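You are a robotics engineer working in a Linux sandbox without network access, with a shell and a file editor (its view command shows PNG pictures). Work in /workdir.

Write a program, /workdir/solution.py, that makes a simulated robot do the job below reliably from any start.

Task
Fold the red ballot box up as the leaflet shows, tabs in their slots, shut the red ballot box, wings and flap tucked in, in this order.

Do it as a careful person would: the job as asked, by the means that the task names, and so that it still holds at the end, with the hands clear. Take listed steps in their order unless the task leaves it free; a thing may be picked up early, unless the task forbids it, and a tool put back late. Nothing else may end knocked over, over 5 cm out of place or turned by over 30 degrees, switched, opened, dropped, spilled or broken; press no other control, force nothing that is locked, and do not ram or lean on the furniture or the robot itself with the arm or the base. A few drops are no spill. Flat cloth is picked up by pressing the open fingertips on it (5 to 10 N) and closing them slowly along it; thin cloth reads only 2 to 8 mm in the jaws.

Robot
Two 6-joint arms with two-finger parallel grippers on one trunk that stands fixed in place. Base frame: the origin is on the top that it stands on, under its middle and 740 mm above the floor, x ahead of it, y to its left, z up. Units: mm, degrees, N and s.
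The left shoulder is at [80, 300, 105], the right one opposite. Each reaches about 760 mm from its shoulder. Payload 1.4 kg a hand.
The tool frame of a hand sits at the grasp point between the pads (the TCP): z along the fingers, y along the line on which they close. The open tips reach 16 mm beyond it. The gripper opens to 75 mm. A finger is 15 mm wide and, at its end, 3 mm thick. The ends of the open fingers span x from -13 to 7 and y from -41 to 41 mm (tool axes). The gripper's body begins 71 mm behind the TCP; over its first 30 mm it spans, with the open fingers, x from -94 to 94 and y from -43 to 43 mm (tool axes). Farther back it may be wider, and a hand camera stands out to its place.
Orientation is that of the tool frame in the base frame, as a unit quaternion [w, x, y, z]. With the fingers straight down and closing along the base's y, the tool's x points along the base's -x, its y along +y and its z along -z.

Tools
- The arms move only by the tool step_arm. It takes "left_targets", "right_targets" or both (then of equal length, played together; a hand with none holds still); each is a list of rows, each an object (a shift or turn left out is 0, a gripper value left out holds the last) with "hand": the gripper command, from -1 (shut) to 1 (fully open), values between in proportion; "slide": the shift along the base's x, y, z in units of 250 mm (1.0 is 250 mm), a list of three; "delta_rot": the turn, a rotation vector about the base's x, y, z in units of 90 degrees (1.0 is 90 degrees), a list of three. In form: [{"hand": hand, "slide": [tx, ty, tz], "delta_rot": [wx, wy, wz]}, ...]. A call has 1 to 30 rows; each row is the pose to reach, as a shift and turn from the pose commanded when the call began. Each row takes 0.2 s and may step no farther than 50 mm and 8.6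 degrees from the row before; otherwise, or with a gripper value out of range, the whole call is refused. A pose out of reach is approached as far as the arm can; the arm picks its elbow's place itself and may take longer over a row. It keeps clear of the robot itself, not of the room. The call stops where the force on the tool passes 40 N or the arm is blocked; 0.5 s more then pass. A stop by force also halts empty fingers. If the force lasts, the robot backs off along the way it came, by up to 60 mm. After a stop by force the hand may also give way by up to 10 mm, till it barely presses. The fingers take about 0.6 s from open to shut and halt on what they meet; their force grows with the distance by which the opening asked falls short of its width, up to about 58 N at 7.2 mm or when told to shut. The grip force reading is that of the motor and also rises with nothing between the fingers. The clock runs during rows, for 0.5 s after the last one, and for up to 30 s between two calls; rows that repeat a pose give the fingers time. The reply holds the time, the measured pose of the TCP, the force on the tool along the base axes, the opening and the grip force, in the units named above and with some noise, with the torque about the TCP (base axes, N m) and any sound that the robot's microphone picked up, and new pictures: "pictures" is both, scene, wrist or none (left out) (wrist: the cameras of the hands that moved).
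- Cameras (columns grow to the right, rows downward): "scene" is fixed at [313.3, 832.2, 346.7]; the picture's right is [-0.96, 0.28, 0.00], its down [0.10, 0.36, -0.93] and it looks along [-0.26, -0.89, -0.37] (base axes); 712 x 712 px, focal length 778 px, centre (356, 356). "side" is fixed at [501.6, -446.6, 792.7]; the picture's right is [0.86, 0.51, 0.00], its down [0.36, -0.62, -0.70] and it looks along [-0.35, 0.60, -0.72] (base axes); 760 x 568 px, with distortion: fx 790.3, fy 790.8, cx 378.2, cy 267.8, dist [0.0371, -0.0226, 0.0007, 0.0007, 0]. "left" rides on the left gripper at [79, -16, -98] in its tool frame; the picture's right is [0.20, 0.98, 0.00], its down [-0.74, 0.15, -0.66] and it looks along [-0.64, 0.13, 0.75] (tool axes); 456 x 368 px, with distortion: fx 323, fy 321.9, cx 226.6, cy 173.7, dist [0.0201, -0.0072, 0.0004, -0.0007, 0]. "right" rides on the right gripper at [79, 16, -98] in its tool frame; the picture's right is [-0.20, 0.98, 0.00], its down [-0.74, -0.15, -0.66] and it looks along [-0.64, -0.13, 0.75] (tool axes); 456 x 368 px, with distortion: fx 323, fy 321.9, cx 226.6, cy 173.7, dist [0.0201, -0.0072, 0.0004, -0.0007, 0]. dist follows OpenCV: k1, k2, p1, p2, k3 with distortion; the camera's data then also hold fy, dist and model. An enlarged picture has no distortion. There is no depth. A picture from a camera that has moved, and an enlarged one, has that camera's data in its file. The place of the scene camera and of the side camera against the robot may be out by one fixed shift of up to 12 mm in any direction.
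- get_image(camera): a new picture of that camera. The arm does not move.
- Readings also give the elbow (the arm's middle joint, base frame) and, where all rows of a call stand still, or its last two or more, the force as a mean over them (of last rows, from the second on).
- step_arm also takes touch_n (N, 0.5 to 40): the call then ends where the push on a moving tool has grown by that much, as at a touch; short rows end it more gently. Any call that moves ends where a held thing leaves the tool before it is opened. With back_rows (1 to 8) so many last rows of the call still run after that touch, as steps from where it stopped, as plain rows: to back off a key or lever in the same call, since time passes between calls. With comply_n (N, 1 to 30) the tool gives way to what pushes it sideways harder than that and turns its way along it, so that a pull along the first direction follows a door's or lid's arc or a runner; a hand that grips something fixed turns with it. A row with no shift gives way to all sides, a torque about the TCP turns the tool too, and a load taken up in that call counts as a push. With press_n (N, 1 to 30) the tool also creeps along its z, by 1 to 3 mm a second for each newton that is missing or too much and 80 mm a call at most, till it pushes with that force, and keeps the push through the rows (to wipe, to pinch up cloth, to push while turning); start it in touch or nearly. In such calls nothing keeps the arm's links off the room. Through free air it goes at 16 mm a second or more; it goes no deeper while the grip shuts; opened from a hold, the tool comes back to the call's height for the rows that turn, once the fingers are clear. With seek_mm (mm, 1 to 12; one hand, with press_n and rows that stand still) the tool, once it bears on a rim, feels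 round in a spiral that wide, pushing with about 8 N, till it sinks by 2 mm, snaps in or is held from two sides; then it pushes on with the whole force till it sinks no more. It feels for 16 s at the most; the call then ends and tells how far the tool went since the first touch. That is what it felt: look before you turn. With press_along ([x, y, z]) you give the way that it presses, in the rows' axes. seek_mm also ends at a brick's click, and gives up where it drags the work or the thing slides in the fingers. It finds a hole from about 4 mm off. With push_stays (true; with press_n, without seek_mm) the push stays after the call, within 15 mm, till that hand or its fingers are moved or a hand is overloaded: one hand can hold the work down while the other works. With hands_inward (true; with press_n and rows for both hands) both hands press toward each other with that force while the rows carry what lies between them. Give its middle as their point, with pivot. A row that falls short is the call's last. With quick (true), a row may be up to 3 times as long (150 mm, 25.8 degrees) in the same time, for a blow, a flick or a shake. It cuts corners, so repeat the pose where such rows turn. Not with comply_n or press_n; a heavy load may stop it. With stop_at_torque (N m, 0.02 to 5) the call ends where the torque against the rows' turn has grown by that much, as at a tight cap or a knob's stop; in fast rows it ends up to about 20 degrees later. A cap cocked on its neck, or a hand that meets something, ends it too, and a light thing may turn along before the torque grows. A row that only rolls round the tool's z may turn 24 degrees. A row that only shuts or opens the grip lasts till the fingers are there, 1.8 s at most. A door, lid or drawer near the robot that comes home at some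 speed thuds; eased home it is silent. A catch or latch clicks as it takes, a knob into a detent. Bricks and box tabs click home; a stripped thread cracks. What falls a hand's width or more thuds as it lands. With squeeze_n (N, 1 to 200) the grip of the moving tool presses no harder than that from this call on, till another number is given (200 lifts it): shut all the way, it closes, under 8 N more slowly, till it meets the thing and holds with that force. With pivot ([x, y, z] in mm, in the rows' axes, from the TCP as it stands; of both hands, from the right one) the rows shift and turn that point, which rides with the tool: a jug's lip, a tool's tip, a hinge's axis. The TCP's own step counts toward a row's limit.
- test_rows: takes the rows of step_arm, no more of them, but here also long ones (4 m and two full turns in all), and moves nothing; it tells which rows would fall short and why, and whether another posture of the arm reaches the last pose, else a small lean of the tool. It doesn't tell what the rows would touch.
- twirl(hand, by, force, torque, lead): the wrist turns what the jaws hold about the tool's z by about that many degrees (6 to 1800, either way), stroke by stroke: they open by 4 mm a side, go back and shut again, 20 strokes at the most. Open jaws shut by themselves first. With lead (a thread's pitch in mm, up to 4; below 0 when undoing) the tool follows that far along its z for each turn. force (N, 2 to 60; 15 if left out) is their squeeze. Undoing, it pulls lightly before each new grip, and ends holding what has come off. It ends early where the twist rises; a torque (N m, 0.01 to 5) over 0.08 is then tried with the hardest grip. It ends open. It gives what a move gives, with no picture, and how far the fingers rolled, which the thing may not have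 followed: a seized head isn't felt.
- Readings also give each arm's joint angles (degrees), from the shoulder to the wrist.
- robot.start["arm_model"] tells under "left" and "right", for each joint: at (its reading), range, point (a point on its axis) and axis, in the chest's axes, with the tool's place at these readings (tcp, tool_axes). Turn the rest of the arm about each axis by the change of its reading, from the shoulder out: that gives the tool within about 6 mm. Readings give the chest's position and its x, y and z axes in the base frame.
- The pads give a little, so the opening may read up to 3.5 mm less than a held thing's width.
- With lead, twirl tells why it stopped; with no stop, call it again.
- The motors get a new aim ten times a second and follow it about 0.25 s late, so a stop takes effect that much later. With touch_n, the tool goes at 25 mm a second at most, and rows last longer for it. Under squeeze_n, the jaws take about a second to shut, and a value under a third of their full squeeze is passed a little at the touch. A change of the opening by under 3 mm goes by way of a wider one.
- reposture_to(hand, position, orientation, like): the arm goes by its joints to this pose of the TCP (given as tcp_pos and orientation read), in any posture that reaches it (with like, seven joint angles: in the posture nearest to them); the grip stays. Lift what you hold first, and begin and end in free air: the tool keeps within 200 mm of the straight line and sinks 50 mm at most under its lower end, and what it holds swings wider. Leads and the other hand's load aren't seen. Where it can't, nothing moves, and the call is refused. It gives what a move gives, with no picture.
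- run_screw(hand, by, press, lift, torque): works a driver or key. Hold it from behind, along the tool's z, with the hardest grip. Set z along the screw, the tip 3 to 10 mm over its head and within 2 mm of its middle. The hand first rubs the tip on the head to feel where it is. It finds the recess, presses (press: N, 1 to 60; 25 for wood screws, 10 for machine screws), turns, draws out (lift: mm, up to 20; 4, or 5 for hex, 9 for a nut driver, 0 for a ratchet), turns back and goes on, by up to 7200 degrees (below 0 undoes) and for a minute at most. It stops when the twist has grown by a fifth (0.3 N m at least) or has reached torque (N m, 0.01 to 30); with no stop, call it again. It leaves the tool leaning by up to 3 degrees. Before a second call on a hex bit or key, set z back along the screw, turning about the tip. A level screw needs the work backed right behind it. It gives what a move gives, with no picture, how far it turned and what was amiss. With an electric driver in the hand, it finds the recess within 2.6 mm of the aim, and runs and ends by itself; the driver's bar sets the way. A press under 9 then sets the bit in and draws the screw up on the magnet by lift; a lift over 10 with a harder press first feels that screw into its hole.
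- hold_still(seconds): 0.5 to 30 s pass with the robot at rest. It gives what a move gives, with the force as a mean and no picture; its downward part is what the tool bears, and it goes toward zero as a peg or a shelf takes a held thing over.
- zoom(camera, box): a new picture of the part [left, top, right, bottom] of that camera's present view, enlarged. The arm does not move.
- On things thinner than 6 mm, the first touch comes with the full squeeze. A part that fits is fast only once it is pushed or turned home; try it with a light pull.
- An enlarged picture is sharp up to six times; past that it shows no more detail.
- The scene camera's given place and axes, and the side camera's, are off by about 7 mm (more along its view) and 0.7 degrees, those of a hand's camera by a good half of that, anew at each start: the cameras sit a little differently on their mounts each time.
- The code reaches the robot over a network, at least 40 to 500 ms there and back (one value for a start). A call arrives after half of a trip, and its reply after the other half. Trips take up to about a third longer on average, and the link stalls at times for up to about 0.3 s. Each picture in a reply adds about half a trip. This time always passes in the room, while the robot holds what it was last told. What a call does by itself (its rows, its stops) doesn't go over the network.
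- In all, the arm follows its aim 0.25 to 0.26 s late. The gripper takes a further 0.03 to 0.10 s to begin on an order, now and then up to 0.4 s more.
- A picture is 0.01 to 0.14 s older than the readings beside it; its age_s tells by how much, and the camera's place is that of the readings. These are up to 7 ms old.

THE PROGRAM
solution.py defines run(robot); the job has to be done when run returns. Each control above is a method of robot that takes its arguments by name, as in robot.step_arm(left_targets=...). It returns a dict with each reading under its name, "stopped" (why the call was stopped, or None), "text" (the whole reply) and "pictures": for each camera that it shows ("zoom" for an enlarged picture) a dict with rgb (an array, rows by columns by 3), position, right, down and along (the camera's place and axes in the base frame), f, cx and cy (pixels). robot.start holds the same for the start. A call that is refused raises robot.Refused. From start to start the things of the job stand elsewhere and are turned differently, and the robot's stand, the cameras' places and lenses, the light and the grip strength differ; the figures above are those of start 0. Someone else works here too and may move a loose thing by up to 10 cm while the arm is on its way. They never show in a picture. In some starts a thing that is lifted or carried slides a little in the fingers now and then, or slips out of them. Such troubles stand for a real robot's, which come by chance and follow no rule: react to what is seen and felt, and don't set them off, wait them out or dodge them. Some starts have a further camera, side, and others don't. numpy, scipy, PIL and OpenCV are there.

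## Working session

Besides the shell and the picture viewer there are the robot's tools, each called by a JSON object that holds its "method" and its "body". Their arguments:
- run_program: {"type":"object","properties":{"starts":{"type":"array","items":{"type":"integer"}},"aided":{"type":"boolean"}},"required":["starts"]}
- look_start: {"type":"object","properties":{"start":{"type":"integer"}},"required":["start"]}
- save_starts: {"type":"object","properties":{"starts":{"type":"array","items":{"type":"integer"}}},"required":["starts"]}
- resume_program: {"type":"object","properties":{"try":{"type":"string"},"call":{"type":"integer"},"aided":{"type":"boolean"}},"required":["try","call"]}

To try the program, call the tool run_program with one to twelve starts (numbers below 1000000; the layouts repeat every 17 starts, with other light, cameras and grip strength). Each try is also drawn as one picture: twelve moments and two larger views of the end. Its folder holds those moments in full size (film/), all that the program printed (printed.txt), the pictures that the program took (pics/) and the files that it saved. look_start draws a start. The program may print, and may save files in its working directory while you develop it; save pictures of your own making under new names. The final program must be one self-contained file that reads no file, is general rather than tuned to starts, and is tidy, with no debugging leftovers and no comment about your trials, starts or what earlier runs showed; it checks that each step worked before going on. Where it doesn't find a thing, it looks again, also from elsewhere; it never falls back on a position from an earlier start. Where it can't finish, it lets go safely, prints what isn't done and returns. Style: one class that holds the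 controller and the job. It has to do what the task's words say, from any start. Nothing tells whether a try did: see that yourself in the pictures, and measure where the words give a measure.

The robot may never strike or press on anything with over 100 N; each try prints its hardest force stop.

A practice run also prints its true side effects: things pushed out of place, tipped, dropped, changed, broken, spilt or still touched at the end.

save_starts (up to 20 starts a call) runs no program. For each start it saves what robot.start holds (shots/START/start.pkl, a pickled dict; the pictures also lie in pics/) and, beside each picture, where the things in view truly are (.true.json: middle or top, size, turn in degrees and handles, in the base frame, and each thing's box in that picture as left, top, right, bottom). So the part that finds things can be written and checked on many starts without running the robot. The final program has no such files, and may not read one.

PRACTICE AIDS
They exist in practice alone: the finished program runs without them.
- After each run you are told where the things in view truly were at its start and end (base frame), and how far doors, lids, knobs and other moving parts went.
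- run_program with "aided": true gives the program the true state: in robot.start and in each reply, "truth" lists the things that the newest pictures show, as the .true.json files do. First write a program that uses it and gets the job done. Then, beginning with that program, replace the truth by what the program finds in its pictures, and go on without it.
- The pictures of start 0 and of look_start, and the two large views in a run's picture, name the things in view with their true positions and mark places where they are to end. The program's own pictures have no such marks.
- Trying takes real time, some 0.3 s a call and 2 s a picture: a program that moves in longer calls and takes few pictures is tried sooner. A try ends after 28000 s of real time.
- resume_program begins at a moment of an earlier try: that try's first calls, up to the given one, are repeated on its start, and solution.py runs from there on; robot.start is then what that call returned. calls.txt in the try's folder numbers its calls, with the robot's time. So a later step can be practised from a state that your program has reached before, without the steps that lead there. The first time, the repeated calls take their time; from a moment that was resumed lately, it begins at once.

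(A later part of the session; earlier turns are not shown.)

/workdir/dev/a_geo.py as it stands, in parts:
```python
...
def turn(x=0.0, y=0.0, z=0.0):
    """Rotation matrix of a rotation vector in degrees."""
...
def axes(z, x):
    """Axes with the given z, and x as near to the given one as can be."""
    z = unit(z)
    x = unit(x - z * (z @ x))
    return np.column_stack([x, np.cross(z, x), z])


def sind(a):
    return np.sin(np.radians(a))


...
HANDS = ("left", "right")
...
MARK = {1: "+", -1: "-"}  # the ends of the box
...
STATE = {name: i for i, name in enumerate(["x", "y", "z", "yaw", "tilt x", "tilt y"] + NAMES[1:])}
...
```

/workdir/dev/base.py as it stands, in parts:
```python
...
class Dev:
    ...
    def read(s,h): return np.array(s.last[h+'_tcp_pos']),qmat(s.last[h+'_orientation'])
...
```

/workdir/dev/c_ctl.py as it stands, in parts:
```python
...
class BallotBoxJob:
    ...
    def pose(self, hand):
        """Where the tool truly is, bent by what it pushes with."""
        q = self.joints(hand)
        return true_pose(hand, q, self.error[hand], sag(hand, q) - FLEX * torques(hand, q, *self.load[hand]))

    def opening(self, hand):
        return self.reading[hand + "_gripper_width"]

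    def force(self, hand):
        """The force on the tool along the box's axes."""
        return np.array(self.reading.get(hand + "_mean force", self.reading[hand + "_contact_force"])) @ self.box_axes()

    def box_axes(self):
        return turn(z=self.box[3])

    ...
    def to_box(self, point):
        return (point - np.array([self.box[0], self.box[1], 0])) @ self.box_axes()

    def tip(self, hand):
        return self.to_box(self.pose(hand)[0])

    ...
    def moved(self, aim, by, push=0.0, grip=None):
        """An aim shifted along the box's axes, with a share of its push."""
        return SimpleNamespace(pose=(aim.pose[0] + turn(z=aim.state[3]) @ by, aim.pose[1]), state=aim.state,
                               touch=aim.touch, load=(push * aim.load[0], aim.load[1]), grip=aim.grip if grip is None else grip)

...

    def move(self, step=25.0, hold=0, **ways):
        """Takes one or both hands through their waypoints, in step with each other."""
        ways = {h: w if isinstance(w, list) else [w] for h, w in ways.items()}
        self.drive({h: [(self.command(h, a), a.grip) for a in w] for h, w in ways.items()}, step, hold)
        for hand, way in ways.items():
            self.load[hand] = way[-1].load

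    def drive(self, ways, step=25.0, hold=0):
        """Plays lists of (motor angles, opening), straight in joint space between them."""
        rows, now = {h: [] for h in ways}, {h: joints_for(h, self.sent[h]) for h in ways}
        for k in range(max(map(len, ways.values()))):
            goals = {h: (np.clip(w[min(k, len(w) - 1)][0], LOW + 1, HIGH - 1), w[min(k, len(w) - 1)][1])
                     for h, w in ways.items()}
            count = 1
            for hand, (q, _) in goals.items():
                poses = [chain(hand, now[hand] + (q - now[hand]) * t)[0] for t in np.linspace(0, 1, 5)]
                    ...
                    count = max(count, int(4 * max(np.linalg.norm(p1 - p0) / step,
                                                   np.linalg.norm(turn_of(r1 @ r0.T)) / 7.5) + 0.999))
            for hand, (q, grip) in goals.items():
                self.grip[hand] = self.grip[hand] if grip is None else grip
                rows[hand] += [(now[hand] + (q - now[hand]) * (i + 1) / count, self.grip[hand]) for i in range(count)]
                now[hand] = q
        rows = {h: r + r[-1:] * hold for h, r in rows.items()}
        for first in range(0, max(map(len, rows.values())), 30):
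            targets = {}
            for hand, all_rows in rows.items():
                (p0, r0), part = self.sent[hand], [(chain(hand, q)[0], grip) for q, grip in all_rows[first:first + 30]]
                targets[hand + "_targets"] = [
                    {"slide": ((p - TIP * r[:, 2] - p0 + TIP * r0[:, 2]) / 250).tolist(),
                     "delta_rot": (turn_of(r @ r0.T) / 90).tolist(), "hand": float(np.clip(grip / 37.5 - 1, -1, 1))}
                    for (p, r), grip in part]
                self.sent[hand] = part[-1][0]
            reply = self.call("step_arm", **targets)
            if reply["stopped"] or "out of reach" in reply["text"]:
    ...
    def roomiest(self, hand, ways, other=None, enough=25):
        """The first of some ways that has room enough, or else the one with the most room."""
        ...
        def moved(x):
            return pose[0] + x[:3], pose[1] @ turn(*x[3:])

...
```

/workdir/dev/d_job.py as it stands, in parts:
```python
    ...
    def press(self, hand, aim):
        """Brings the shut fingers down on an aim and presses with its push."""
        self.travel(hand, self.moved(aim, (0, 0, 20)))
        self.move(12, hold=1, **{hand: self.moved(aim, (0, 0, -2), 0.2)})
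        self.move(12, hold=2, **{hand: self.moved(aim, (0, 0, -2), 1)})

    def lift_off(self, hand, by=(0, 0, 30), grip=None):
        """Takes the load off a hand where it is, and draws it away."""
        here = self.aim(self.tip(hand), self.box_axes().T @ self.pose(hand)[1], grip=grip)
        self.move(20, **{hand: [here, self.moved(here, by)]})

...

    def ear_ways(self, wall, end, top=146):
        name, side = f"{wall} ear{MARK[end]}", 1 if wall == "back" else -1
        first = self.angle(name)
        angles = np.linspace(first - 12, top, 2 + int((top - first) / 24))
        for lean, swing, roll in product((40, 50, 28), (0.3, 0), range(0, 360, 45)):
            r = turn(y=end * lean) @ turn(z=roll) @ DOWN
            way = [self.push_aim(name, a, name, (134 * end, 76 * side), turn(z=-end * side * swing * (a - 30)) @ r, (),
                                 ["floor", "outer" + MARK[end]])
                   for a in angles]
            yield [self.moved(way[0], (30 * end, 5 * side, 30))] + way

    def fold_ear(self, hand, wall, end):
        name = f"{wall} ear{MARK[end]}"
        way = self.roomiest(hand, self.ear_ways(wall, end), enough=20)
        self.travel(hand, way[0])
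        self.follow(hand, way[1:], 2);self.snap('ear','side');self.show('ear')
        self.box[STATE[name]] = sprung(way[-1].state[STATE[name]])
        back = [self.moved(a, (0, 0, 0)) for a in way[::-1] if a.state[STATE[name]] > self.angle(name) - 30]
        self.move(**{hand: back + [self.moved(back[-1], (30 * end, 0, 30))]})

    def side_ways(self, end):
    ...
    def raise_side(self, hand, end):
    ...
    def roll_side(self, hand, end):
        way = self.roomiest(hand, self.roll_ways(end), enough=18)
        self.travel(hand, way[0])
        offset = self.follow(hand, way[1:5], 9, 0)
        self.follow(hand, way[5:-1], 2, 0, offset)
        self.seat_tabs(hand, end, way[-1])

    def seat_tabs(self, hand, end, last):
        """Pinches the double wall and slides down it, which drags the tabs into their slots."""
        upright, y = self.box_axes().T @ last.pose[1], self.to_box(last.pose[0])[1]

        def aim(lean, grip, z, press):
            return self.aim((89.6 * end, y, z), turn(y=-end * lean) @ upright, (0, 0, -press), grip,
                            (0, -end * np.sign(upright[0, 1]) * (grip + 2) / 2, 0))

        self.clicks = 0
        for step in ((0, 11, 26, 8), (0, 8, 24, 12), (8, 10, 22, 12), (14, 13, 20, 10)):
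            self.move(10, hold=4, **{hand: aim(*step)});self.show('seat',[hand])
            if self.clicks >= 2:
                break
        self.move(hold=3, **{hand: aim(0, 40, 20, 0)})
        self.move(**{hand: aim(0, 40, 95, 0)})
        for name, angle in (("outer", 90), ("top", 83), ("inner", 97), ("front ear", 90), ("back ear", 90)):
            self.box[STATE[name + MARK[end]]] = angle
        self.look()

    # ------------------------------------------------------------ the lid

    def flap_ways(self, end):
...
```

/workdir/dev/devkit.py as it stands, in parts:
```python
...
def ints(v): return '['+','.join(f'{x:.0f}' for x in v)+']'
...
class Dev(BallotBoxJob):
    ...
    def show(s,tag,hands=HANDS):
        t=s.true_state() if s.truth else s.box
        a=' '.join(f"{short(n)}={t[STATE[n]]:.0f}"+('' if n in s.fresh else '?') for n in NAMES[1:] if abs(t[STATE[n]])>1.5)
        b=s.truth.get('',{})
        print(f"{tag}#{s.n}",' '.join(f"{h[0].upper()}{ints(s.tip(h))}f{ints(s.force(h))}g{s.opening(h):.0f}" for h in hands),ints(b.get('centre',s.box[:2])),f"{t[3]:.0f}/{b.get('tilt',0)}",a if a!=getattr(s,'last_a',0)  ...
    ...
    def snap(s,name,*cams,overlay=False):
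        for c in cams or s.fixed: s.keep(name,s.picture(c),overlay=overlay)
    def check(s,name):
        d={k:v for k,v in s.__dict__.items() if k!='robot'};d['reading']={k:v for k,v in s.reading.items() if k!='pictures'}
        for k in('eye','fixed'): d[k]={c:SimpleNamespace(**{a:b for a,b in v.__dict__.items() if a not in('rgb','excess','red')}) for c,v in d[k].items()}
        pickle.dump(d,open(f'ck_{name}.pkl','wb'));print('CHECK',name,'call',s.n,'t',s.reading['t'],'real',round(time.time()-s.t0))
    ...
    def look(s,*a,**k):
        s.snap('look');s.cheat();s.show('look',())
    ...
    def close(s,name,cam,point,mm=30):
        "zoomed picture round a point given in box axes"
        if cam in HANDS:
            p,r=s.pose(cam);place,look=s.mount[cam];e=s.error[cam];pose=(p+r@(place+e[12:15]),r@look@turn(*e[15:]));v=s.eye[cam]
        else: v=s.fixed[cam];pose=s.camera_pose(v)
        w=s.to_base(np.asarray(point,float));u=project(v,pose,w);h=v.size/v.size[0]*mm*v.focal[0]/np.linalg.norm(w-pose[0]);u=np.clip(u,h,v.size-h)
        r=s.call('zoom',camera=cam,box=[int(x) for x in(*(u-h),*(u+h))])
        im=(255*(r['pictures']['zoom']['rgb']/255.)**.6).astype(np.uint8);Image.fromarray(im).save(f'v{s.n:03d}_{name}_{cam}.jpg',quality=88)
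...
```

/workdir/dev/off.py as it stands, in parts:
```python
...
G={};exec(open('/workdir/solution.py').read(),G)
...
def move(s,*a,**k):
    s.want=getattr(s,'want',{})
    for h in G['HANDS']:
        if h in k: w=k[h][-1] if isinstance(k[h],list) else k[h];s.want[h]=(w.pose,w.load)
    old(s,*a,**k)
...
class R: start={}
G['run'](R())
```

View /workdir/pics/m.png

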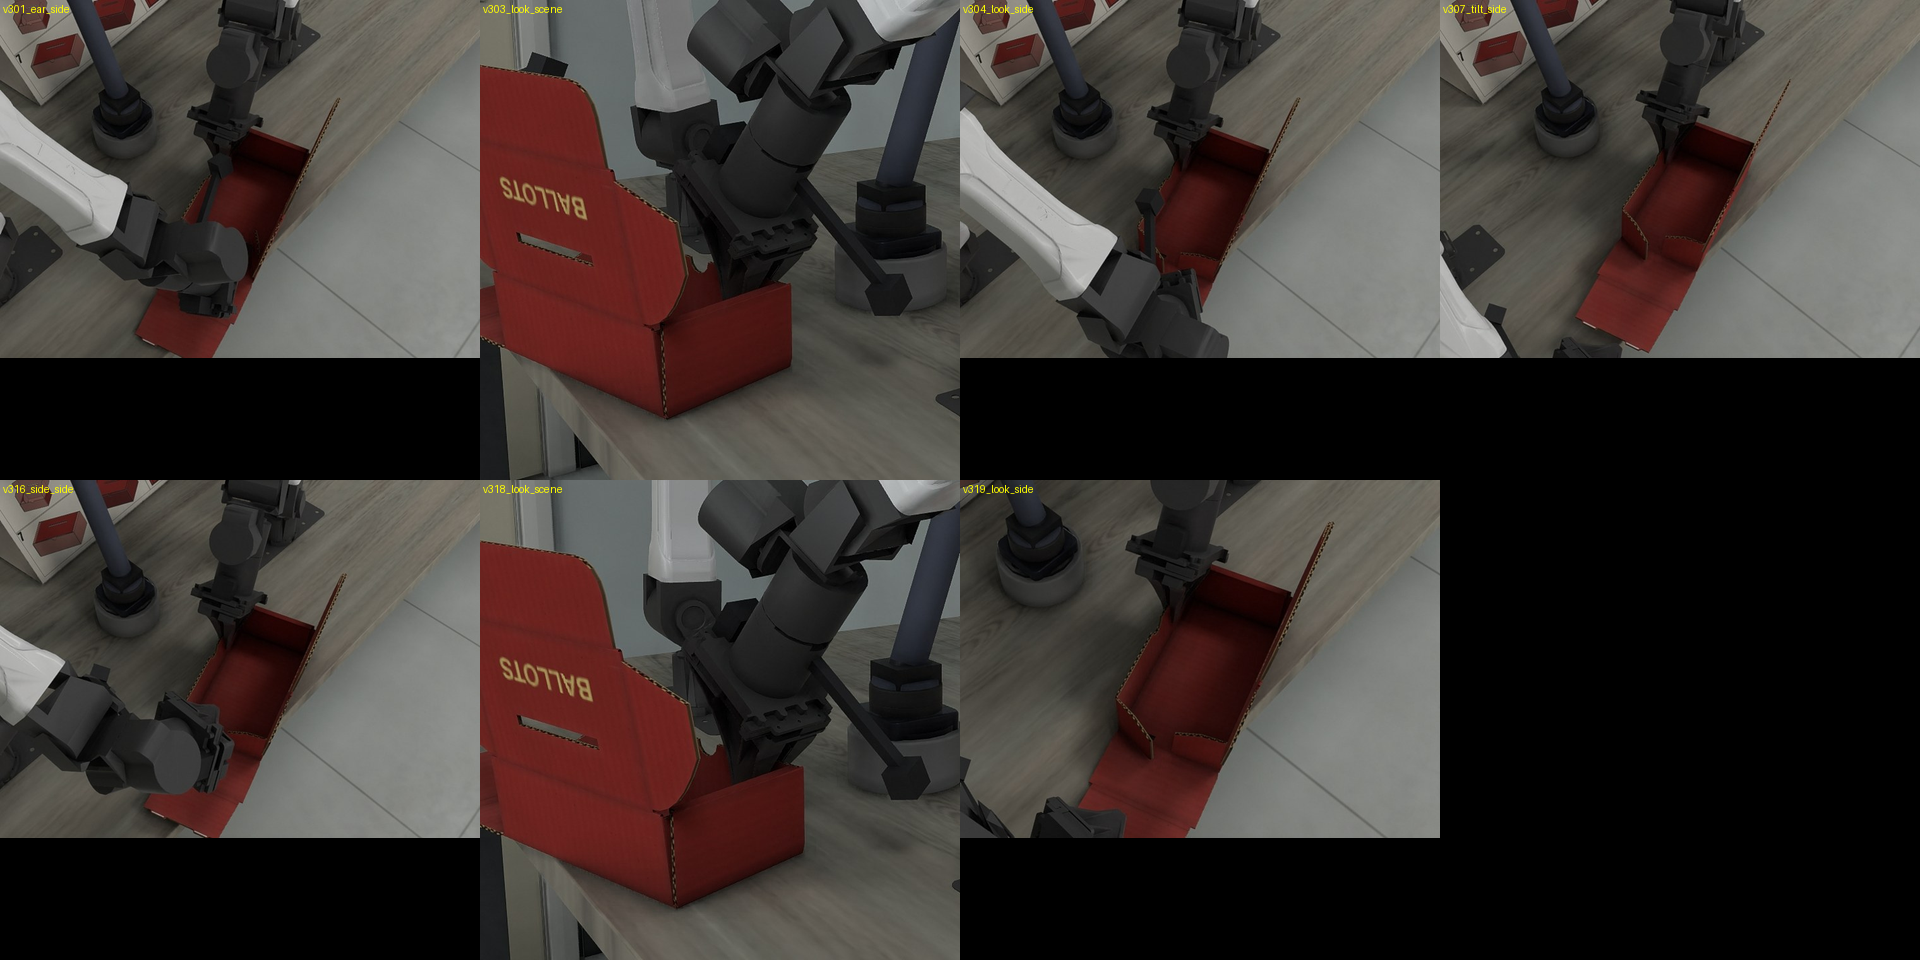

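```bash
cd /workdir
python3 - <<'E'
import re
p='/workdir/dev/d_job.py';s=open(p).read()
s=s.replace("def ear_ways(self, wall, end, top=146):","def ear_ways(self, wall, end, top=160):")
s=s.replace("""        self.move(**{hand: back + [self.moved(back[-1], (30 * end, 0, 30))]})
""","""        self.move(12, **{hand: back});self.snap('earback','side');self.show('earback')
        self.move(**{hand: self.moved(back[-1], (30 * end, 0, 30))});self.snap('earout','side');self.show('earout')
""")
open(p,'w').write(s)
E
cat > dev/exp.py <<'E'
def run(robot):
    s=Dev(robot);s.home={h:np.array([0,15,82,78,90,0.]) for h in HANDS}
    s.fold_ear('right','front',1)
    s.look();s.check('ears2')
    s.raise_side('right',1);s.look();s.check('side2')
    s.roll_side('right',1);s.check('roll2')
E
./mk 038_start11 ears2 && time python3 dev/off.py
```

```text
/workdir/runs/038_start11/ck_ears2.pkl call 304
 plan right [44,108,171,71,26,12] z [-64,0,-77] x [-77,-0,64] q [27,2,143,29,46,103] 0.2s
 plan right [86,48,193,115,19,35] z [-76,34,-55] x [-28,-94,-20] q [17,-12,135,25,37,26] 0.1s
 plan right [90,47,97,46,56,19] z [-0,28,-96] x [-0,-96,-28] q [51,1,123,40,93,35] 0.1s
real	0m1.219s
user	0m1.181s
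sys	0m0.107s
```

{"method": "resume_program", "body": {"try": "038_start11", "call": 304, "aided": true}}

```text
start 11: the program ran to its end; ended at 612 s after 48 calls; force stops 0; side effects: ballot box front is still touched; picture: runs/039_start11/film.png
truly, at the start (base frame, mm): red ballot box middle [186.0, 17.0, 2.0], turned 80.0 degrees; red ballot box right inner wall middle [223.0, 212.0, 2.0], turned to 0.0 degrees (shut 90.0, open 0.0); red ballot box right front ear middle [293.0, 119.0, 2.0], turned to -0.0 degrees (shut 90.0, open 0.0); red ballot box right wall top middle [216.0, 179.0, 2.0], turned to 0.0 degrees (shut 90.0, open 0.0); red ballot box left front ear middle [250.0, -117.0, 2.0], turned to -0.0 degrees (shut 90.0, open 0.0); red ballot box right outer wall middle [210.0, 144.0, 2.0], turned to -0.0 degrees (shut 90.0, open 0.0); red ballot box left inner wall middle [150.0, -179.0, 2.0], turned to 0.0 degrees (shut 90.0, open 0.0); red ballot box left wall top middle [157.0, -146.0, 2.0], turned to 0.0 degrees (shut 90.0, open 0.0); red ballot box left outer wall middle [163.0, -111.0, 2.0], turned to -0.0 degrees (shut 90.0, open 0.0); red ballot box right back ear middle [123.0, 150.0, 2.0], turned to -0.0 degrees (shut 90.0, open 0.0); red ballot box front wall middle [273.0, 1.0, 2.0], turned to 0.0 degrees (shut 90.0, open 0.0); red ballot box left back ear middle [80.0, -86.0, 2.0], turned to 0.0 degrees (shut 90.0, open 0.0); red ballot box right lid wing middle [34.0, 157.0, 2.0], turned to 0.0 degrees (shut 90.0, open 0.0); red ballot box back wall middle [100.0, 32.0, 2.0], turned to -0.0 degrees (shut 90.0, open 0.0)
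truly, at the end (base frame, mm): red ballot box middle [235.0, 24.0, 3.0], turned -72.0 degrees; red ballot box front wall middle [181.0, 7.0, 34.0], turned to 89.6 degrees (shut 90.0, open 0.0); red ballot box right wall top middle [264.0, -66.0, 67.0], turned to 74.9 degrees (shut 90.0, open 0.0); red ballot box left inner wall middle [208.0, 111.0, 34.0], turned to 94.0 degrees (shut 90.0, open 0.0); red ballot box right front ear middle [234.0, -76.0, 34.0], turned to 89.5 degrees (shut 90.0, open 0.0); red ballot box left outer wall middle [206.0, 118.0, 33.0], turned to 89.6 degrees (shut 90.0, open 0.0); red ballot box right inner wall middle [263.0, -63.0, 37.0], turned to 104.2 degrees (shut 90.0, open 0.0); red ballot box right outer wall middle [265.0, -70.0, 35.0], turned to 89.7 degrees (shut 90.0, open 0.0); red ballot box left wall top middle [207.0, 115.0, 65.0], turned to 85.3 degrees (shut 90.0, open 0.0); red ballot box right back ear middle [297.0, -56.0, 36.0], turned to 89.5 degrees (shut 90.0, open 0.0); red ballot box left back ear middle [239.0, 125.0, 34.0], turned to 89.5 degrees (shut 90.0, open 0.0); red ballot box right lid wing middle [337.0, -59.0, 121.0], turned to -0.9 degrees (shut 90.0, open 0.0); red ballot box back wall middle [292.0, 42.0, 34.0], turned to 84.8 degrees (shut 90.0, open 0.0); red ballot box lid middle [303.0, 46.0, 120.0], turned to -4.4 degrees (shut 90.0, open 0.0); red ballot box left lid wing middle [270.0, 151.0, 119.0], turned to 1.1 degrees (shut 90.0, open 0.0); red ballot box tuck flap middle [316.0, 51.0, 201.0], turned to 0.5 degrees (shut 90.0, open 0.0)
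truly, parts that move: red ballot box right inner wall turns from 90 (shut) to 0 (open) degrees: 0 at the start, 0 to 111.2 on the way, 104.2 at the end; red ballot box right front ear turns from 90 (shut) to 0 (open) degrees: -0 at the start, -1.8 to 157.5 on the way, 89.5 at the end; red ballot box right wall top turns from 90 (shut) to 0 (open) degrees: 0 at the start, 0 to 93.6 on the way, 74.9 at the end; red ballot box left front ear turns from 90 (shut) to 0 (open) degrees: -0 at the start, -0 to 89.5 on the way, 89.5 at the end; red ballot box right outer wall turns from 90 (shut) to 0 (open) degrees: -0 at the start, -0 to 90.4 on the way, 89.7 at the end; red ballot box left inner wall turns from 90 (shut) to 0 (open) degrees: 0 at the start, 0 to 100.7 on the way, 94 at the end; red ballot box left wall top turns from 90 (shut) to 0 (open) degrees: 0 at the start, 0 to 97.5 on the way, 85.3 at the end; red ballot box left outer wall turns from 90 (shut) to 0 (open) degrees: -0 at the start, -0 to 90.4 on the way, 89.6 at the end
ear#311 L[-37,-56,24]f[-1,1,4]g2 R[62,-37,20]f[1,2,-0]g0 [235,21,2] -73/0 F=90 B=84 L=-4 fe+=158 be+=83 fe-=90? be-=90 o-=90 t-=85 i-=94
earback#313 L[-37,-56,24]f[-1,0,6]g2 R[97,-0,36]f[-0,1,-1]g0 [235,21,2] -73/0 F=90 B=84 L=-4 fe+=85 be+=83 fe-=90? be-=90 o-=90 t-=85 i-=94
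earout#315 L[-37,-56,24]f[-2,1,7]g2 R[126,-7,61]f[0,0,-1]g0 [235,21,2] -73/0 F=90 B=84 L=-4 fe+=81 be+=83 fe-=90? be-=90 o-=90 t-=85 i-=94
look#317  [235,21,2] -73/0 
CHECK ears2 call 317 t 555.3 real 58
tilt#320 L[-44,-58,30]f[1,0,1]g2 R[232,15,55]f[-1,-0,0]g0 [233,23,14] -73/7 F=90 B=84 L=-4 fe+=81 be+=83 fe-=90 be-=90 o-=90 t-=85 i-=94
side#329 L[-39,-56,24]f[-2,-0,4]g2 R[97,0,110]f[2,2,-0]g0 [235,24,2] -72/0 F=90 B=84 L=-4 fe+=89 be+=89 o+=85 t+=7 i+=6 fe-=90? be-=90 o-=90 t-=85 i-=94
look#332  [235,24,2] -72/0 F=90 B=84 L=-4 fe+=88 be+=83 o+=42 fe-=90? be-=90 o-=90 t-=85 i-=94
CHECK side2 call 332 t 578.0 real 128
TEXT 344 ['stopped in row 5 (right hand): the held thing left the tool; the commanded pose is now the measured one']
seat#345 R[94,-22,24]f[-1,1,4]g11 [235,24,2] -72/0 F=90 B=85 L=-4 fe+=90 be+=90 o+=90 t+=70 i+=108 fe-=90? be-=90 o-=90 t-=85 i-=94
seat#346 R[93,-22,24]f[-1,0,11]g8 [235,24,2] -72/0 F=90 B=85 L=-4 fe+=90 be+=90 o+=90 t+=69 i+=111 fe-=90? be-=90 o-=90 t-=85 i-=94
seat#347 R[96,-32,8]f[4,-1,2]g12 [235,23,2] -73/0 F=90 B=85 L=-4 fe+=90 be+=90 o+=90 t+=70 i+=110 fe-=90? be-=90 o-=90 t-=85 i-=94
seat#348 R[98,-31,11]f[8,-2,4]g16 [236,24,3] -72/1 F=90 B=85 L=-4 fe+=90 be+=90 o+=90 t+=74 i+=107 fe-=90? be-=90 o-=90 t-=85 i-=94
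look#352  [235,24,3] -73/0 F=90 B=85 L=-4 fe+=90 be+=90 o+=90 t+=75 i+=104 fe-=90? be-=90 o-=90 t-=85 i-=94
CHECK roll2 call 352 t 610.5 real 227
```

```bash
cd /workdir && python3 - <<'E'
p='/workdir/dev/d_job.py';s=open(p).read()
a=s.index("    def seat_tabs(");b=s.index("    # ------------------------------------------------------------ the lid")
s=s[:a]+'''    def seat_tabs(self, hand, end, last):
        """Leans the jaws astride the double wall while they slide down it, till the tabs drop into their slots."""
        upright, y = self.box_axes().T @ last.pose[1], self.to_box(last.pose[0])[1]

        def aim(lean, z, grip=14, press=3):
            return self.aim(((99.6 + (65 - z) * sind(lean)) * end, y, z), turn(y=-end * lean) @ upright, (0, 0, -press), grip,
                            (0, end * np.sign(upright[0, 1]) * grip / 2, 0))

        self.clicks = 0
        for first, final in ((1, 11), (11, 1), (-2, 14)):
            self.move(hold=1, **{hand: aim(first, 34, 18, 0)});self.show('seat0',[hand])
            self.move(**{hand: [aim(*step) for step in np.linspace((first, 34), (final, 10), 28)]});self.show('seat',[hand])
            if self.clicks >= 2:
                break
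        self.move(hold=3, **{hand: aim(0, 20, 20, 0)})
        self.move(**{hand: self.moved(aim(0, 95, 20), (4 * end, 0, 0), grip=30)})
        for name, angle in (("outer", 90), ("top", 85), ("inner", 95), ("front ear", 90), ("back ear", 90)):
            self.box[STATE[name + MARK[end]]] = angle
        self.look()

'''+s[b:]
s=s.replace("        self.seat_tabs(hand, end, way[-1])","        self.last=way[-1];self.check('straddle');self.seat_tabs(hand, end, way[-1])")
open(p,'w').write(s)
E
cat > dev/exp.py <<'E'
def run(robot):
    s=Dev(robot);s.home={h:np.array([0,15,82,78,90,0.]) for h in HANDS}
    s.roll_side('right',1);s.check('roll2')
E
./mk 039_start11 side2 && time python3 dev/off.py
```

```text
/workdir/runs/039_start11/ck_side2.pkl call 332
 plan right [97,50,96,46,48,20] z [-0,28,-96] x [0,-96,-28] q [52,1,123,40,93,34] 0.2s
real	0m0.956s
user	0m0.968s
sys	0m0.070s
```

{"method": "resume_program", "body": {"try": "039_start11", "call": 332, "aided": true}}

```text
start 11: the program ran to its end; ended at 630 s after 23 calls; force stops 0; side effects: ballot box front is still touched; picture: runs/040_start11/film.png
truly, at the start (base frame, mm): red ballot box middle [186.0, 17.0, 2.0], turned 80.0 degrees; red ballot box right inner wall middle [223.0, 212.0, 2.0], turned to 0.0 degrees (shut 90.0, open 0.0); red ballot box right front ear middle [293.0, 119.0, 2.0], turned to -0.0 degrees (shut 90.0, open 0.0); red ballot box right wall top middle [216.0, 179.0, 2.0], turned to 0.0 degrees (shut 90.0, open 0.0); red ballot box left front ear middle [250.0, -117.0, 2.0], turned to -0.0 degrees (shut 90.0, open 0.0); red ballot box right outer wall middle [210.0, 144.0, 2.0], turned to -0.0 degrees (shut 90.0, open 0.0); red ballot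 box left inner wall middle [150.0, -179.0, 2.0], turned to 0.0 degrees (shut 90.0, open 0.0); red ballot box left wall top middle [157.0, -146.0, 2.0], turned to 0.0 degrees (shut 90.0, open 0.0); red ballot box left outer wall middle [163.0, -111.0, 2.0], turned to -0.0 degrees (shut 90.0, open 0.0); red ballot box right back ear middle [123.0, 150.0, 2.0], turned to -0.0 degrees (shut 90.0, open 0.0); red ballot box front wall middle [273.0, 1.0, 2.0], turned to 0.0 degrees (shut 90.0, open 0.0); red ballot box left back ear middle [80.0, -86.0, 2.0], turned to 0.0 degrees (shut 90.0, open 0.0); red ballot box right lid wing middle [34.0, 157.0, 2.0], turned to 0.0 degrees (shut 90.0, open 0.0); red ballot box back wall middle [100.0, 32.0, 2.0], turned to -0.0 degrees (shut 90.0, open 0.0)
truly, at the end (base frame, mm): red ballot box middle [234.0, 25.0, 2.0], turned -72.0 degrees; red ballot box front wall middle [180.0, 8.0, 33.0], turned to 89.5 degrees (shut 90.0, open 0.0); red ballot box right wall top middle [263.0, -66.0, 65.0], turned to 79.3 degrees (shut 90.0, open 0.0); red ballot box left inner wall middle [207.0, 112.0, 34.0], turned to 94.0 degrees (shut 90.0, open 0.0); red ballot box right front ear middle [233.0, -75.0, 32.0], turned to 89.5 degrees (shut 90.0, open 0.0); red ballot box left outer wall middle [205.0, 119.0, 33.0], turned to 89.6 degrees (shut 90.0, open 0.0); red ballot box right inner wall middle [262.0, -62.0, 35.0], turned to 99.9 degrees (shut 90.0, open 0.0); red ballot box right outer wall middle [264.0, -69.0, 33.0], turned to 89.6 degrees (shut 90.0, open 0.0); red ballot box left wall top middle [206.0, 116.0, 65.0], turned to 85.3 degrees (shut 90.0, open 0.0); red ballot box right back ear middle [296.0, -55.0, 34.0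], turned to 89.5 degrees (shut 90.0, open 0.0); red ballot box left back ear middle [239.0, 126.0, 34.0], turned to 89.5 degrees (shut 90.0, open 0.0); red ballot box right lid wing middle [336.0, -58.0, 119.0], turned to -0.9 degrees (shut 90.0, open 0.0); red ballot box back wall middle [291.0, 43.0, 33.0], turned to 84.8 degrees (shut 90.0, open 0.0); red ballot box lid middle [303.0, 47.0, 119.0], turned to -4.4 degrees (shut 90.0, open 0.0); red ballot box left lid wing middle [269.0, 152.0, 119.0], turned to 1.1 degrees (shut 90.0, open 0.0); red ballot box tuck flap middle [316.0, 51.0, 200.0], turned to 0.5 degrees (shut 90.0, open 0.0)
truly, parts that move: red ballot box right inner wall turns from 90 (shut) to 0 (open) degrees: 0 at the start, 0 to 108.4 on the way, 99.9 at the end; red ballot box right front ear turns from 90 (shut) to 0 (open) degrees: -0 at the start, -0 to 157.5 on the way, 89.5 at the end; red ballot box right wall top turns from 90 (shut) to 0 (open) degrees: 0 at the start, 0 to 93 on the way, 79.3 at the end; red ballot box left front ear turns from 90 (shut) to 0 (open) degrees: -0 at the start, -0 to -0 on the way, -0 at the end; red ballot box right outer wall turns from 90 (shut) to 0 (open) degrees: -0 at the start, -0 to 90.5 on the way, 89.6 at the end; red ballot box left inner wall turns from 90 (shut) to 0 (open) degrees: 0 at the start, 0 to 94 on the way, 94 at the end; red ballot box left wall top turns from 90 (shut) to 0 (open) degrees: 0 at the start, 0 to 85.3 on the way, 85.3 at the end; red ballot box left outer wall turns from 90 (shut) to 0 (open) degrees: -0 at the start, -0 to 89.6 on the way, 89.6 at the end
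CHECK straddle call 343 t 597.8 real 53
TEXT 344 ['stopped in row 3 (right hand): the held thing left the tool; the commanded pose is now the measured one']
seat0#345 R[92,-23,34]f[1,-0,1]g18 [236,20,5] -73/2 F=90 B=85 L=-4 fe+=89 be+=89 o+=89 t+=72 i+=95 fe-=90? be-=90 o-=90 t-=85 i-=94
seat#346 R[93,-22,26]f[1,-2,15]g15 [235,24,2] -73/0 F=90 B=85 L=-4 fe+=92 be+=91 o+=90 t+=69 i+=107 fe-=90? be-=90 o-=90 t-=85 i-=94
seat0#347 R[99,-26,29]f[2,0,0]g21 [235,16,6] -73/2 F=90 B=85 L=-4 fe+=90 be+=89 o+=90 t+=70 i+=102 fe-=90? be-=90 o-=90 t-=85 i-=94
TEXT 348 ['stopped in row 2 (right hand): the held thing left the tool; the commanded pose is now the measured one']
seat#349 R[95,-30,9]f[-1,0,3]g14 [234,22,3] -73/1 F=90 B=85 L=-4 fe+=90 be+=90 o+=90 t+=70 i+=108 fe-=90? be-=90 o-=90 t-=85 i-=94
seat0#350 R[91,-29,29]f[-1,0,-1]g18 [234,22,3] -73/1 
seat#351 R[96,-25,17]f[0,-2,7]g15 [235,25,2] -72/0 F=90 B=85 L=-4 fe+=90 be+=90 o+=90 t+=78 i+=102 fe-=90? be-=90 o-=90 t-=85 i-=94
look#355  [234,25,2] -73/0 F=90 B=85 L=-4 fe+=90 be+=90 o+=90 t+=79 i+=100 fe-=90? be-=90 o-=90 t-=85 i-=94
CHECK roll2 call 355 t 629.0 real 141
```

```bash
cd /workdir && cat > dev/exp.py <<'E'
def run(robot):
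    s=Dev(robot);s.home={h:np.array([0,15,82,78,90,0.]) for h in HANDS}
    hand,end,last='right',1,s.last
    upright, y = s.box_axes().T @ last.pose[1], s.to_box(last.pose[0])[1]
    def aim(grip, z, press, lean=0):
        return s.aim((95 * end, y, z), turn(y=-end * lean) @ upright, (0, 0, -press), grip)
    def rep(tag):
        s.close(tag,'side',(95,0,40),70)
        print(tag,s.n,ints(s.tip(hand)),ints(s.force(hand)),s.opening(hand),s.reading[hand+'_grip_force'],[s.truth[n]['now'] for n in('outer+','top+','inner+')],s.truth['']['centre'])
    rep('start')
    for g in (7,10.2,7,10.8,14):
        s.move(hold=4,right=aim(g,24,2));rep(f'g{g}')
    s.move(hold=3,right=aim(30,24,0));rep('open')
    s.move(right=aim(30,95,0));rep('up')
    ways=([s.aim((94*end,y,66),turn(x=sl)@turn(y=lean*end)@axes((0,0,-1),(sd,0,0)),(0,0,-15),0,touch=['outer+','top+','inner+','front ear+','back ear+'])] for lean in(0,10) for sl in (0,10,20) for y in(0,) for sd in(1,-1))
    s.box[STATE['top+']]=85;s.box[STATE['inner+']]=95;s.box[STATE['outer+']]=s.box[STATE['front ear+']]=s.box[STATE['back ear+']]=90
    s.verbose=1;a=s.roomiest(hand,ways,enough=18)[0];s.verbose=0
    s.press(hand,a);rep('press')
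    s.lift_off(hand);s.look();s.check('roll2')
E
./mk 040_start11 straddle && time python3 - <<'E'
import re
s=open('/workdir/dev/off.py').read()
exec(s.replace("G['run'](R())","D.truth=None\nimport builtins\nsrc=open('/workdir/dev/exp.py').read().replace('        s.close(tag','        return\\n        s.close(tag');exec(src,G);G['run'](R())"))
E
```

```text
/workdir/runs/040_start11/ck_straddle.pkl call 343
 plan right [31,156,208,48,104,28] z [-17,0,-98] x [-98,-0,17] q [34,5,118,63,86,108] 0.0s
real	0m0.881s
user	0m0.886s
sys	0m0.083s
```

{"method": "resume_program", "body": {"try": "040_start11", "call": 343, "aided": true}}

```text
start 11: the program ran to its end; ended at 629 s after 22 calls; force stops 0; side effects: ballot box front is still touched; picture: runs/041_start11/film.png
truly, at the start (base frame, mm): red ballot box middle [186.0, 17.0, 2.0], turned 80.0 degrees; red ballot box right inner wall middle [223.0, 212.0, 2.0], turned to 0.0 degrees (shut 90.0, open 0.0); red ballot box right front ear middle [293.0, 119.0, 2.0], turned to -0.0 degrees (shut 90.0, open 0.0); red ballot box right wall top middle [216.0, 179.0, 2.0], turned to 0.0 degrees (shut 90.0, open 0.0); red ballot box left front ear middle [250.0, -117.0, 2.0], turned to -0.0 degrees (shut 90.0, open 0.0); red ballot box right outer wall middle [210.0, 144.0, 2.0], turned to -0.0 degrees (shut 90.0, open 0.0); red ballot box left inner wall middle [150.0, -179.0, 2.0], turned to 0.0 degrees (shut 90.0, open 0.0); red ballot box left wall top middle [157.0, -146.0, 2.0], turned to 0.0 degrees (shut 90.0, open 0.0); red ballot box left outer wall middle [163.0, -111.0, 2.0], turned to -0.0 degrees (shut 90.0, open 0.0); red ballot box right back ear middle [123.0, 150.0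, 2.0], turned to -0.0 degrees (shut 90.0, open 0.0); red ballot box front wall middle [273.0, 1.0, 2.0], turned to 0.0 degrees (shut 90.0, open 0.0); red ballot box left back ear middle [80.0, -86.0, 2.0], turned to 0.0 degrees (shut 90.0, open 0.0); red ballot box right lid wing middle [34.0, 157.0, 2.0], turned to 0.0 degrees (shut 90.0, open 0.0); red ballot box back wall middle [100.0, 32.0, 2.0], turned to -0.0 degrees (shut 90.0, open 0.0)
truly, at the end (base frame, mm): red ballot box middle [235.0, 23.0, 2.0], turned -73.0 degrees; red ballot box front wall middle [181.0, 6.0, 33.0], turned to 89.7 degrees (shut 90.0, open 0.0); red ballot box right lid wing middle [336.0, -60.0, 119.0], turned to -0.9 degrees (shut 90.0, open 0.0); red ballot box left inner wall middle [207.0, 111.0, 34.0], turned to 94.0 degrees (shut 90.0, open 0.0); red ballot box right inner wall middle [267.0, -77.0, 64.0], turned to 65.6 degrees (shut 90.0, open 0.0); red ballot box left outer wall middle [205.0, 117.0, 33.0], turned to 89.6 degrees (shut 90.0, open 0.0); red ballot box left wall top middle [206.0, 114.0, 65.0], turned to 85.3 degrees (shut 90.0, open 0.0); red ballot box lid middle [302.0, 45.0, 119.0], turned to -4.5 degrees (shut 90.0, open 0.0); red ballot box right wall top middle [276.0, -107.0, 55.0], turned to 51.0 degrees (shut 90.0, open 0.0); red ballot box right back ear middle [297.0, -60.0, 34.0], turned to 83.2 degrees (shut 90.0, open 0.0); red ballot box left back ear middle [239.0, 124.0, 34.0], turned to 89.5 degrees (shut 90.0, open 0.0); red ballot box right front ear middle [234.0, -78.0, 32.0], turned to 87.9 degrees (shut 90.0, open 0.0); red ballot box right outer wall middle [270.0, -89.0, 26.0], turned to 51.8 degrees (shut 90.0, open 0.0);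 red ballot box tuck flap middle [315.0, 49.0, 200.0], turned to 0.5 degrees (shut 90.0, open 0.0); red ballot box back wall middle [291.0, 41.0, 33.0], turned to 85.1 degrees (shut 90.0, open 0.0); red ballot box left lid wing middle [269.0, 150.0, 119.0], turned to 1.1 degrees (shut 90.0, open 0.0)
truly, parts that move: red ballot box right inner wall turns from 90 (shut) to 0 (open) degrees: 0 at the start, 0 to 111.7 on the way, 65.6 at the end; red ballot box right front ear turns from 90 (shut) to 0 (open) degrees: -0 at the start, -0 to 90.3 on the way, 87.9 at the end; red ballot box right wall top turns from 90 (shut) to 0 (open) degrees: 0 at the start, 0 to 93 on the way, 51 at the end; red ballot box left front ear turns from 90 (shut) to 0 (open) degrees: -0 at the start, -0 to -0 on the way, -0 at the end; red ballot box right outer wall turns from 90 (shut) to 0 (open) degrees: -0 at the start, -0 to 90.4 on the way, 51.8 at the end; red ballot box left inner wall turns from 90 (shut) to 0 (open) degrees: 0 at the start, 0 to 94 on the way, 94 at the end; red ballot box left wall top turns from 90 (shut) to 0 (open) degrees: 0 at the start, 0 to 85.3 on the way, 85.3 at the end; red ballot box left outer wall turns from 90 (shut) to 0 (open) degrees: -0 at the start, -0 to 89.6 on the way, 89.6 at the end
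start 344 [90,-20,26] [7,-1,7] 18.7 34.0 [90.1, 83.6, 79.3] [235.0, 24.0, 2.0]
g7 346 [93,-19,29] [4,-1,-4] 9.1 19.9 [90.4, 68.9, 111.1] [235.0, 24.0, 2.0]
g10.2 348 [93,-20,30] [2,-0,-3] 9.9 4.1 [90.4, 69.8, 110.2] [235.0, 24.0, 2.0]
g7 350 [93,-20,30] [3,-0,-0] 9.1 27.8 [90.4, 68.3, 111.7] [235.0, 24.0, 2.0]
g10.8 352 [93,-20,31] [2,-0,-1] 10.9 5.3 [90.4, 68.6, 109.4] [235.0, 24.0, 2.0]
g14 354 [92,-20,31] [1,-0,-2] 13.9 1.0 [90.2, 69.6, 104.6] [235.0, 24.0, 2.0]
open 356 [86,-17,34] [1,-0,-1] 30.1 0.7 [87.8, 66.7, 86.2] [235.0, 24.0, 2.0]
up 358 [82,-11,107] [0,-1,-0] 30.2 0.0 [51.9, 51.5, 64.2] [235.0, 23.0, 2.0]
 plan right [31,156,208,53,104,28] z [-17,0,-98] x [-98,-0,17] q [34,5,118,63,86,108] 0.0s
press 362 [92,9,70] [-0,1,12] 0.1 38.7 [51.0, 51.0, 67.2] [235.0, 23.0, 2.0]
look#365  [235,23,2] -72/0 F=90 B=85 L=-4 fe+=88 be+=83 o+=52 t+=51 i+=66 fe-=90? be-=90 o-=90 t-=85 i-=94
CHECK roll2 call 365 t 627.5 real 79
```

```bash
cd /workdir && python3 - <<'E'
p='/workdir/dev/c_ctl.py';s=open(p).read()
s=s.replace("def move(self, step=25.0, hold=0, **ways):","def move(self, step=25.0, hold=0, squeeze=None, **ways):")
s=s.replace("for a in w] for h, w in ways.items()}, step, hold)","for a in w] for h, w in ways.items()}, step, hold, squeeze)")
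s=s.replace("def drive(self, ways, step=25.0, hold=0):","def drive(self, ways, step=25.0, hold=0, squeeze=None):")
s=s.replace("            targets = {}\n","            targets = {\"squeeze_n\": squeeze} if squeeze else {}\n")
open(p,'w').write(s)
p='/workdir/dev/exp.py';s=open(p).read()
a=s.index("    for g in (7");b=s.index("    s.move(hold=3,right=aim(30")
s=s[:a]+"""    s.move(hold=3,right=aim(7,36,0));rep('pinch')
    s.move(hold=3,squeeze=10,right=aim(0,34,0));rep('sq10')
    for z in (26,18,10):
        s.move(3,hold=1,right=aim(0,z,10));rep(f'z{z}')
    s.move(hold=1,squeeze=200,right=aim(13,12,0));rep('g13')
"""+s[b:]
open(p,'w').write(s)
E
./mk 040_start11 straddle
```

```text
/workdir/runs/040_start11/ck_straddle.pkl call 343
```

{"method": "resume_program", "body": {"try": "040_start11", "call": 343, "aided": true}}

```text
start 11: the program ran to its end; ended at 632 s after 24 calls; force stops 0; side effects: ballot box front is still touched; picture: runs/042_start11/film.png
truly, at the start (base frame, mm): red ballot box middle [186.0, 17.0, 2.0], turned 80.0 degrees; red ballot box right inner wall middle [223.0, 212.0, 2.0], turned to 0.0 degrees (shut 90.0, open 0.0); red ballot box right front ear middle [293.0, 119.0, 2.0], turned to -0.0 degrees (shut 90.0, open 0.0); red ballot box right wall top middle [216.0, 179.0, 2.0], turned to 0.0 degrees (shut 90.0, open 0.0); red ballot box left front ear middle [250.0, -117.0, 2.0], turned to -0.0 degrees (shut 90.0, open 0.0); red ballot box right outer wall middle [210.0, 144.0, 2.0], turned to -0.0 degrees (shut 90.0, open 0.0); red ballot box left inner wall middle [150.0, -179.0, 2.0], turned to 0.0 degrees (shut 90.0, open 0.0); red ballot box left wall top middle [157.0, -146.0,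 2.0], turned to 0.0 degrees (shut 90.0, open 0.0); red ballot box left outer wall middle [163.0, -111.0, 2.0], turned to -0.0 degrees (shut 90.0, open 0.0); red ballot box right back ear middle [123.0, 150.0, 2.0], turned to -0.0 degrees (shut 90.0, open 0.0); red ballot box front wall middle [273.0, 1.0, 2.0], turned to 0.0 degrees (shut 90.0, open 0.0); red ballot box left back ear middle [80.0, -86.0, 2.0], turned to 0.0 degrees (shut 90.0, open 0.0); red ballot box right lid wing middle [34.0, 157.0, 2.0], turned to 0.0 degrees (shut 90.0, open 0.0); red ballot box back wall middle [100.0, 32.0, 2.0], turned to -0.0 degrees (shut 90.0, open 0.0)
truly, at the end (base frame, mm): red ballot box middle [235.0, 24.0, 2.0], turned -72.0 degrees; red ballot box front wall middle [181.0, 6.0, 33.0], turned to 89.6 degrees (shut 90.0, open 0.0); red ballot box right lid wing middle [337.0, -60.0, 119.0], turned to -0.9 degrees (shut 90.0, open 0.0); red ballot box right wall top middle [264.0, -67.0, 65.0], turned to 81.0 degrees (shut 90.0, open 0.0); red ballot box left inner wall middle [208.0, 111.0, 34.0], turned to 94.0 degrees (shut 90.0, open 0.0); red ballot box left outer wall middle [205.0, 118.0, 33.0], turned to 89.6 degrees (shut 90.0, open 0.0); red ballot box left wall top middle [206.0, 114.0, 65.0], turned to 85.3 degrees (shut 90.0, open 0.0); red ballot box lid middle [304.0, 45.0, 119.0], turned to -4.4 degrees (shut 90.0, open 0.0); red ballot box right inner wall middle [263.0, -63.0, 35.0], turned to 98.3 degrees (shut 90.0, open 0.0); red ballot box right back ear middle [297.0, -57.0, 34.0], turned to 89.5 degrees (shut 90.0, open 0.0); red ballot box right outer wall middle [265.0, -70.0, 33.0], turned to 89.6 degrees (shut 90.0, open 0.0); red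 ballot box left back ear middle [239.0, 125.0, 34.0], turned to 89.5 degrees (shut 90.0, open 0.0); red ballot box tuck flap middle [316.0, 50.0, 200.0], turned to 0.5 degrees (shut 90.0, open 0.0); red ballot box back wall middle [292.0, 42.0, 33.0], turned to 84.8 degrees (shut 90.0, open 0.0); red ballot box left lid wing middle [270.0, 150.0, 119.0], turned to 1.1 degrees (shut 90.0, open 0.0); ballot box leaflet middle [-264.0, 140.0, 133.0], turned 96.0 degrees
truly, parts that move: red ballot box right inner wall turns from 90 (shut) to 0 (open) degrees: 0 at the start, 0 to 111.4 on the way, 98.3 at the end; red ballot box right front ear turns from 90 (shut) to 0 (open) degrees: -0 at the start, -0 to 89.5 on the way, 89.5 at the end; red ballot box right wall top turns from 90 (shut) to 0 (open) degrees: 0 at the start, 0 to 83.6 on the way, 81 at the end; red ballot box left front ear turns from 90 (shut) to 0 (open) degrees: -0 at the start, -0 to -0 on the way, -0 at the end; red ballot box right outer wall turns from 90 (shut) to 0 (open) degrees: -0 at the start, -0 to 90.4 on the way, 89.6 at the end; red ballot box left inner wall turns from 90 (shut) to 0 (open) degrees: 0 at the start, 0 to 94 on the way, 94 at the end; red ballot box left wall top turns from 90 (shut) to 0 (open) degrees: 0 at the start, 0 to 85.3 on the way, 85.3 at the end; red ballot box left outer wall turns from 90 (shut) to 0 (open) degrees: -0 at the start, -0 to 89.6 on the way, 89.6 at the end
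start 344 [90,-20,26] [7,-1,7] 18.7 34.0 [90.1, 83.6, 79.3] [235.0, 24.0, 2.0]
pinch 346 [98,-21,40] [3,-1,-6] 8.6 25.5 [90.3, 68.7, 111.3] [237.0, 17.0, 8.0]
sq10 348 [98,-21,40] [3,-1,-4] 8.6 25.7 [90.3, 68.6, 111.4] [237.0, 17.0, 8.0]
z26 350 [96,-19,37] [3,0,4] 8.8 26.8 [90.4, 69.7, 110.3] [237.0, 19.0, 5.0]
z18 352 [93,-19,30] [2,-0,4] 9.2 27.6 [90.4, 71.0, 109.1] [236.0, 23.0, 2.0]
z10 354 [93,-19,29] [3,-1,14] 9.2 27.7 [90.4, 71.3, 108.8] [235.0, 24.0, 2.0]
g13 356 [92,-22,21] [2,-1,-0] 13.6 0.4 [90.0, 73.3, 105.8] [235.0, 24.0, 2.0]
open 358 [84,-12,35] [0,0,-1] 30.5 0.5 [89.8, 73.9, 105.2] [235.0, 24.0, 2.0]
up 360 [82,-12,108] [0,-0,-2] 30.5 0.1 [89.7, 75.3, 103.9] [235.0, 24.0, 2.0]
 plan right [31,156,208,53,104,28] z [-17,0,-98] x [-98,-0,17] q [34,5,118,63,86,108] 0.0s
TEXT 363 ['heard: click, click']
press 364 [93,8,70] [-1,1,12] 0.0 36.3 [89.6, 80.9, 98.3] [235.0, 24.0, 2.0]
look#367  [235,24,2] -72/0 F=90 B=85 L=-4 fe+=90? be+=90 o+=90 t+=81 i+=98 fe-=90? be-=90 o-=90 t-=85 i-=94
CHECK roll2 call 367 t 630.2 real 107
```

```bash
cd /workdir && python3 - <<'E'
p='/workdir/dev/exp.py';s=open(p).read()
a=s.index("    s.move(hold=3,right=aim(7");b=s.index("    s.move(hold=3,right=aim(30")
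s=s[:a]+"""    s.move(hold=3,right=aim(7,28,0));rep('pinch')
    s.move(hold=1,right=aim(14,28,0));rep('g14')
    s.move(hold=6,squeeze=11,right=aim(0,28,0));rep('sq10')
    for z in (24,18,10):
        s.move(3,hold=1,right=aim(0,z,12));rep(f'z{z}')
    s.move(hold=1,squeeze=200,right=aim(13,12,0));rep('g13')
"""+s[b:]
open(p,'w').write(s)
E
./mk 040_start11 straddle
```

```text
/workdir/runs/040_start11/ck_straddle.pkl call 343
```

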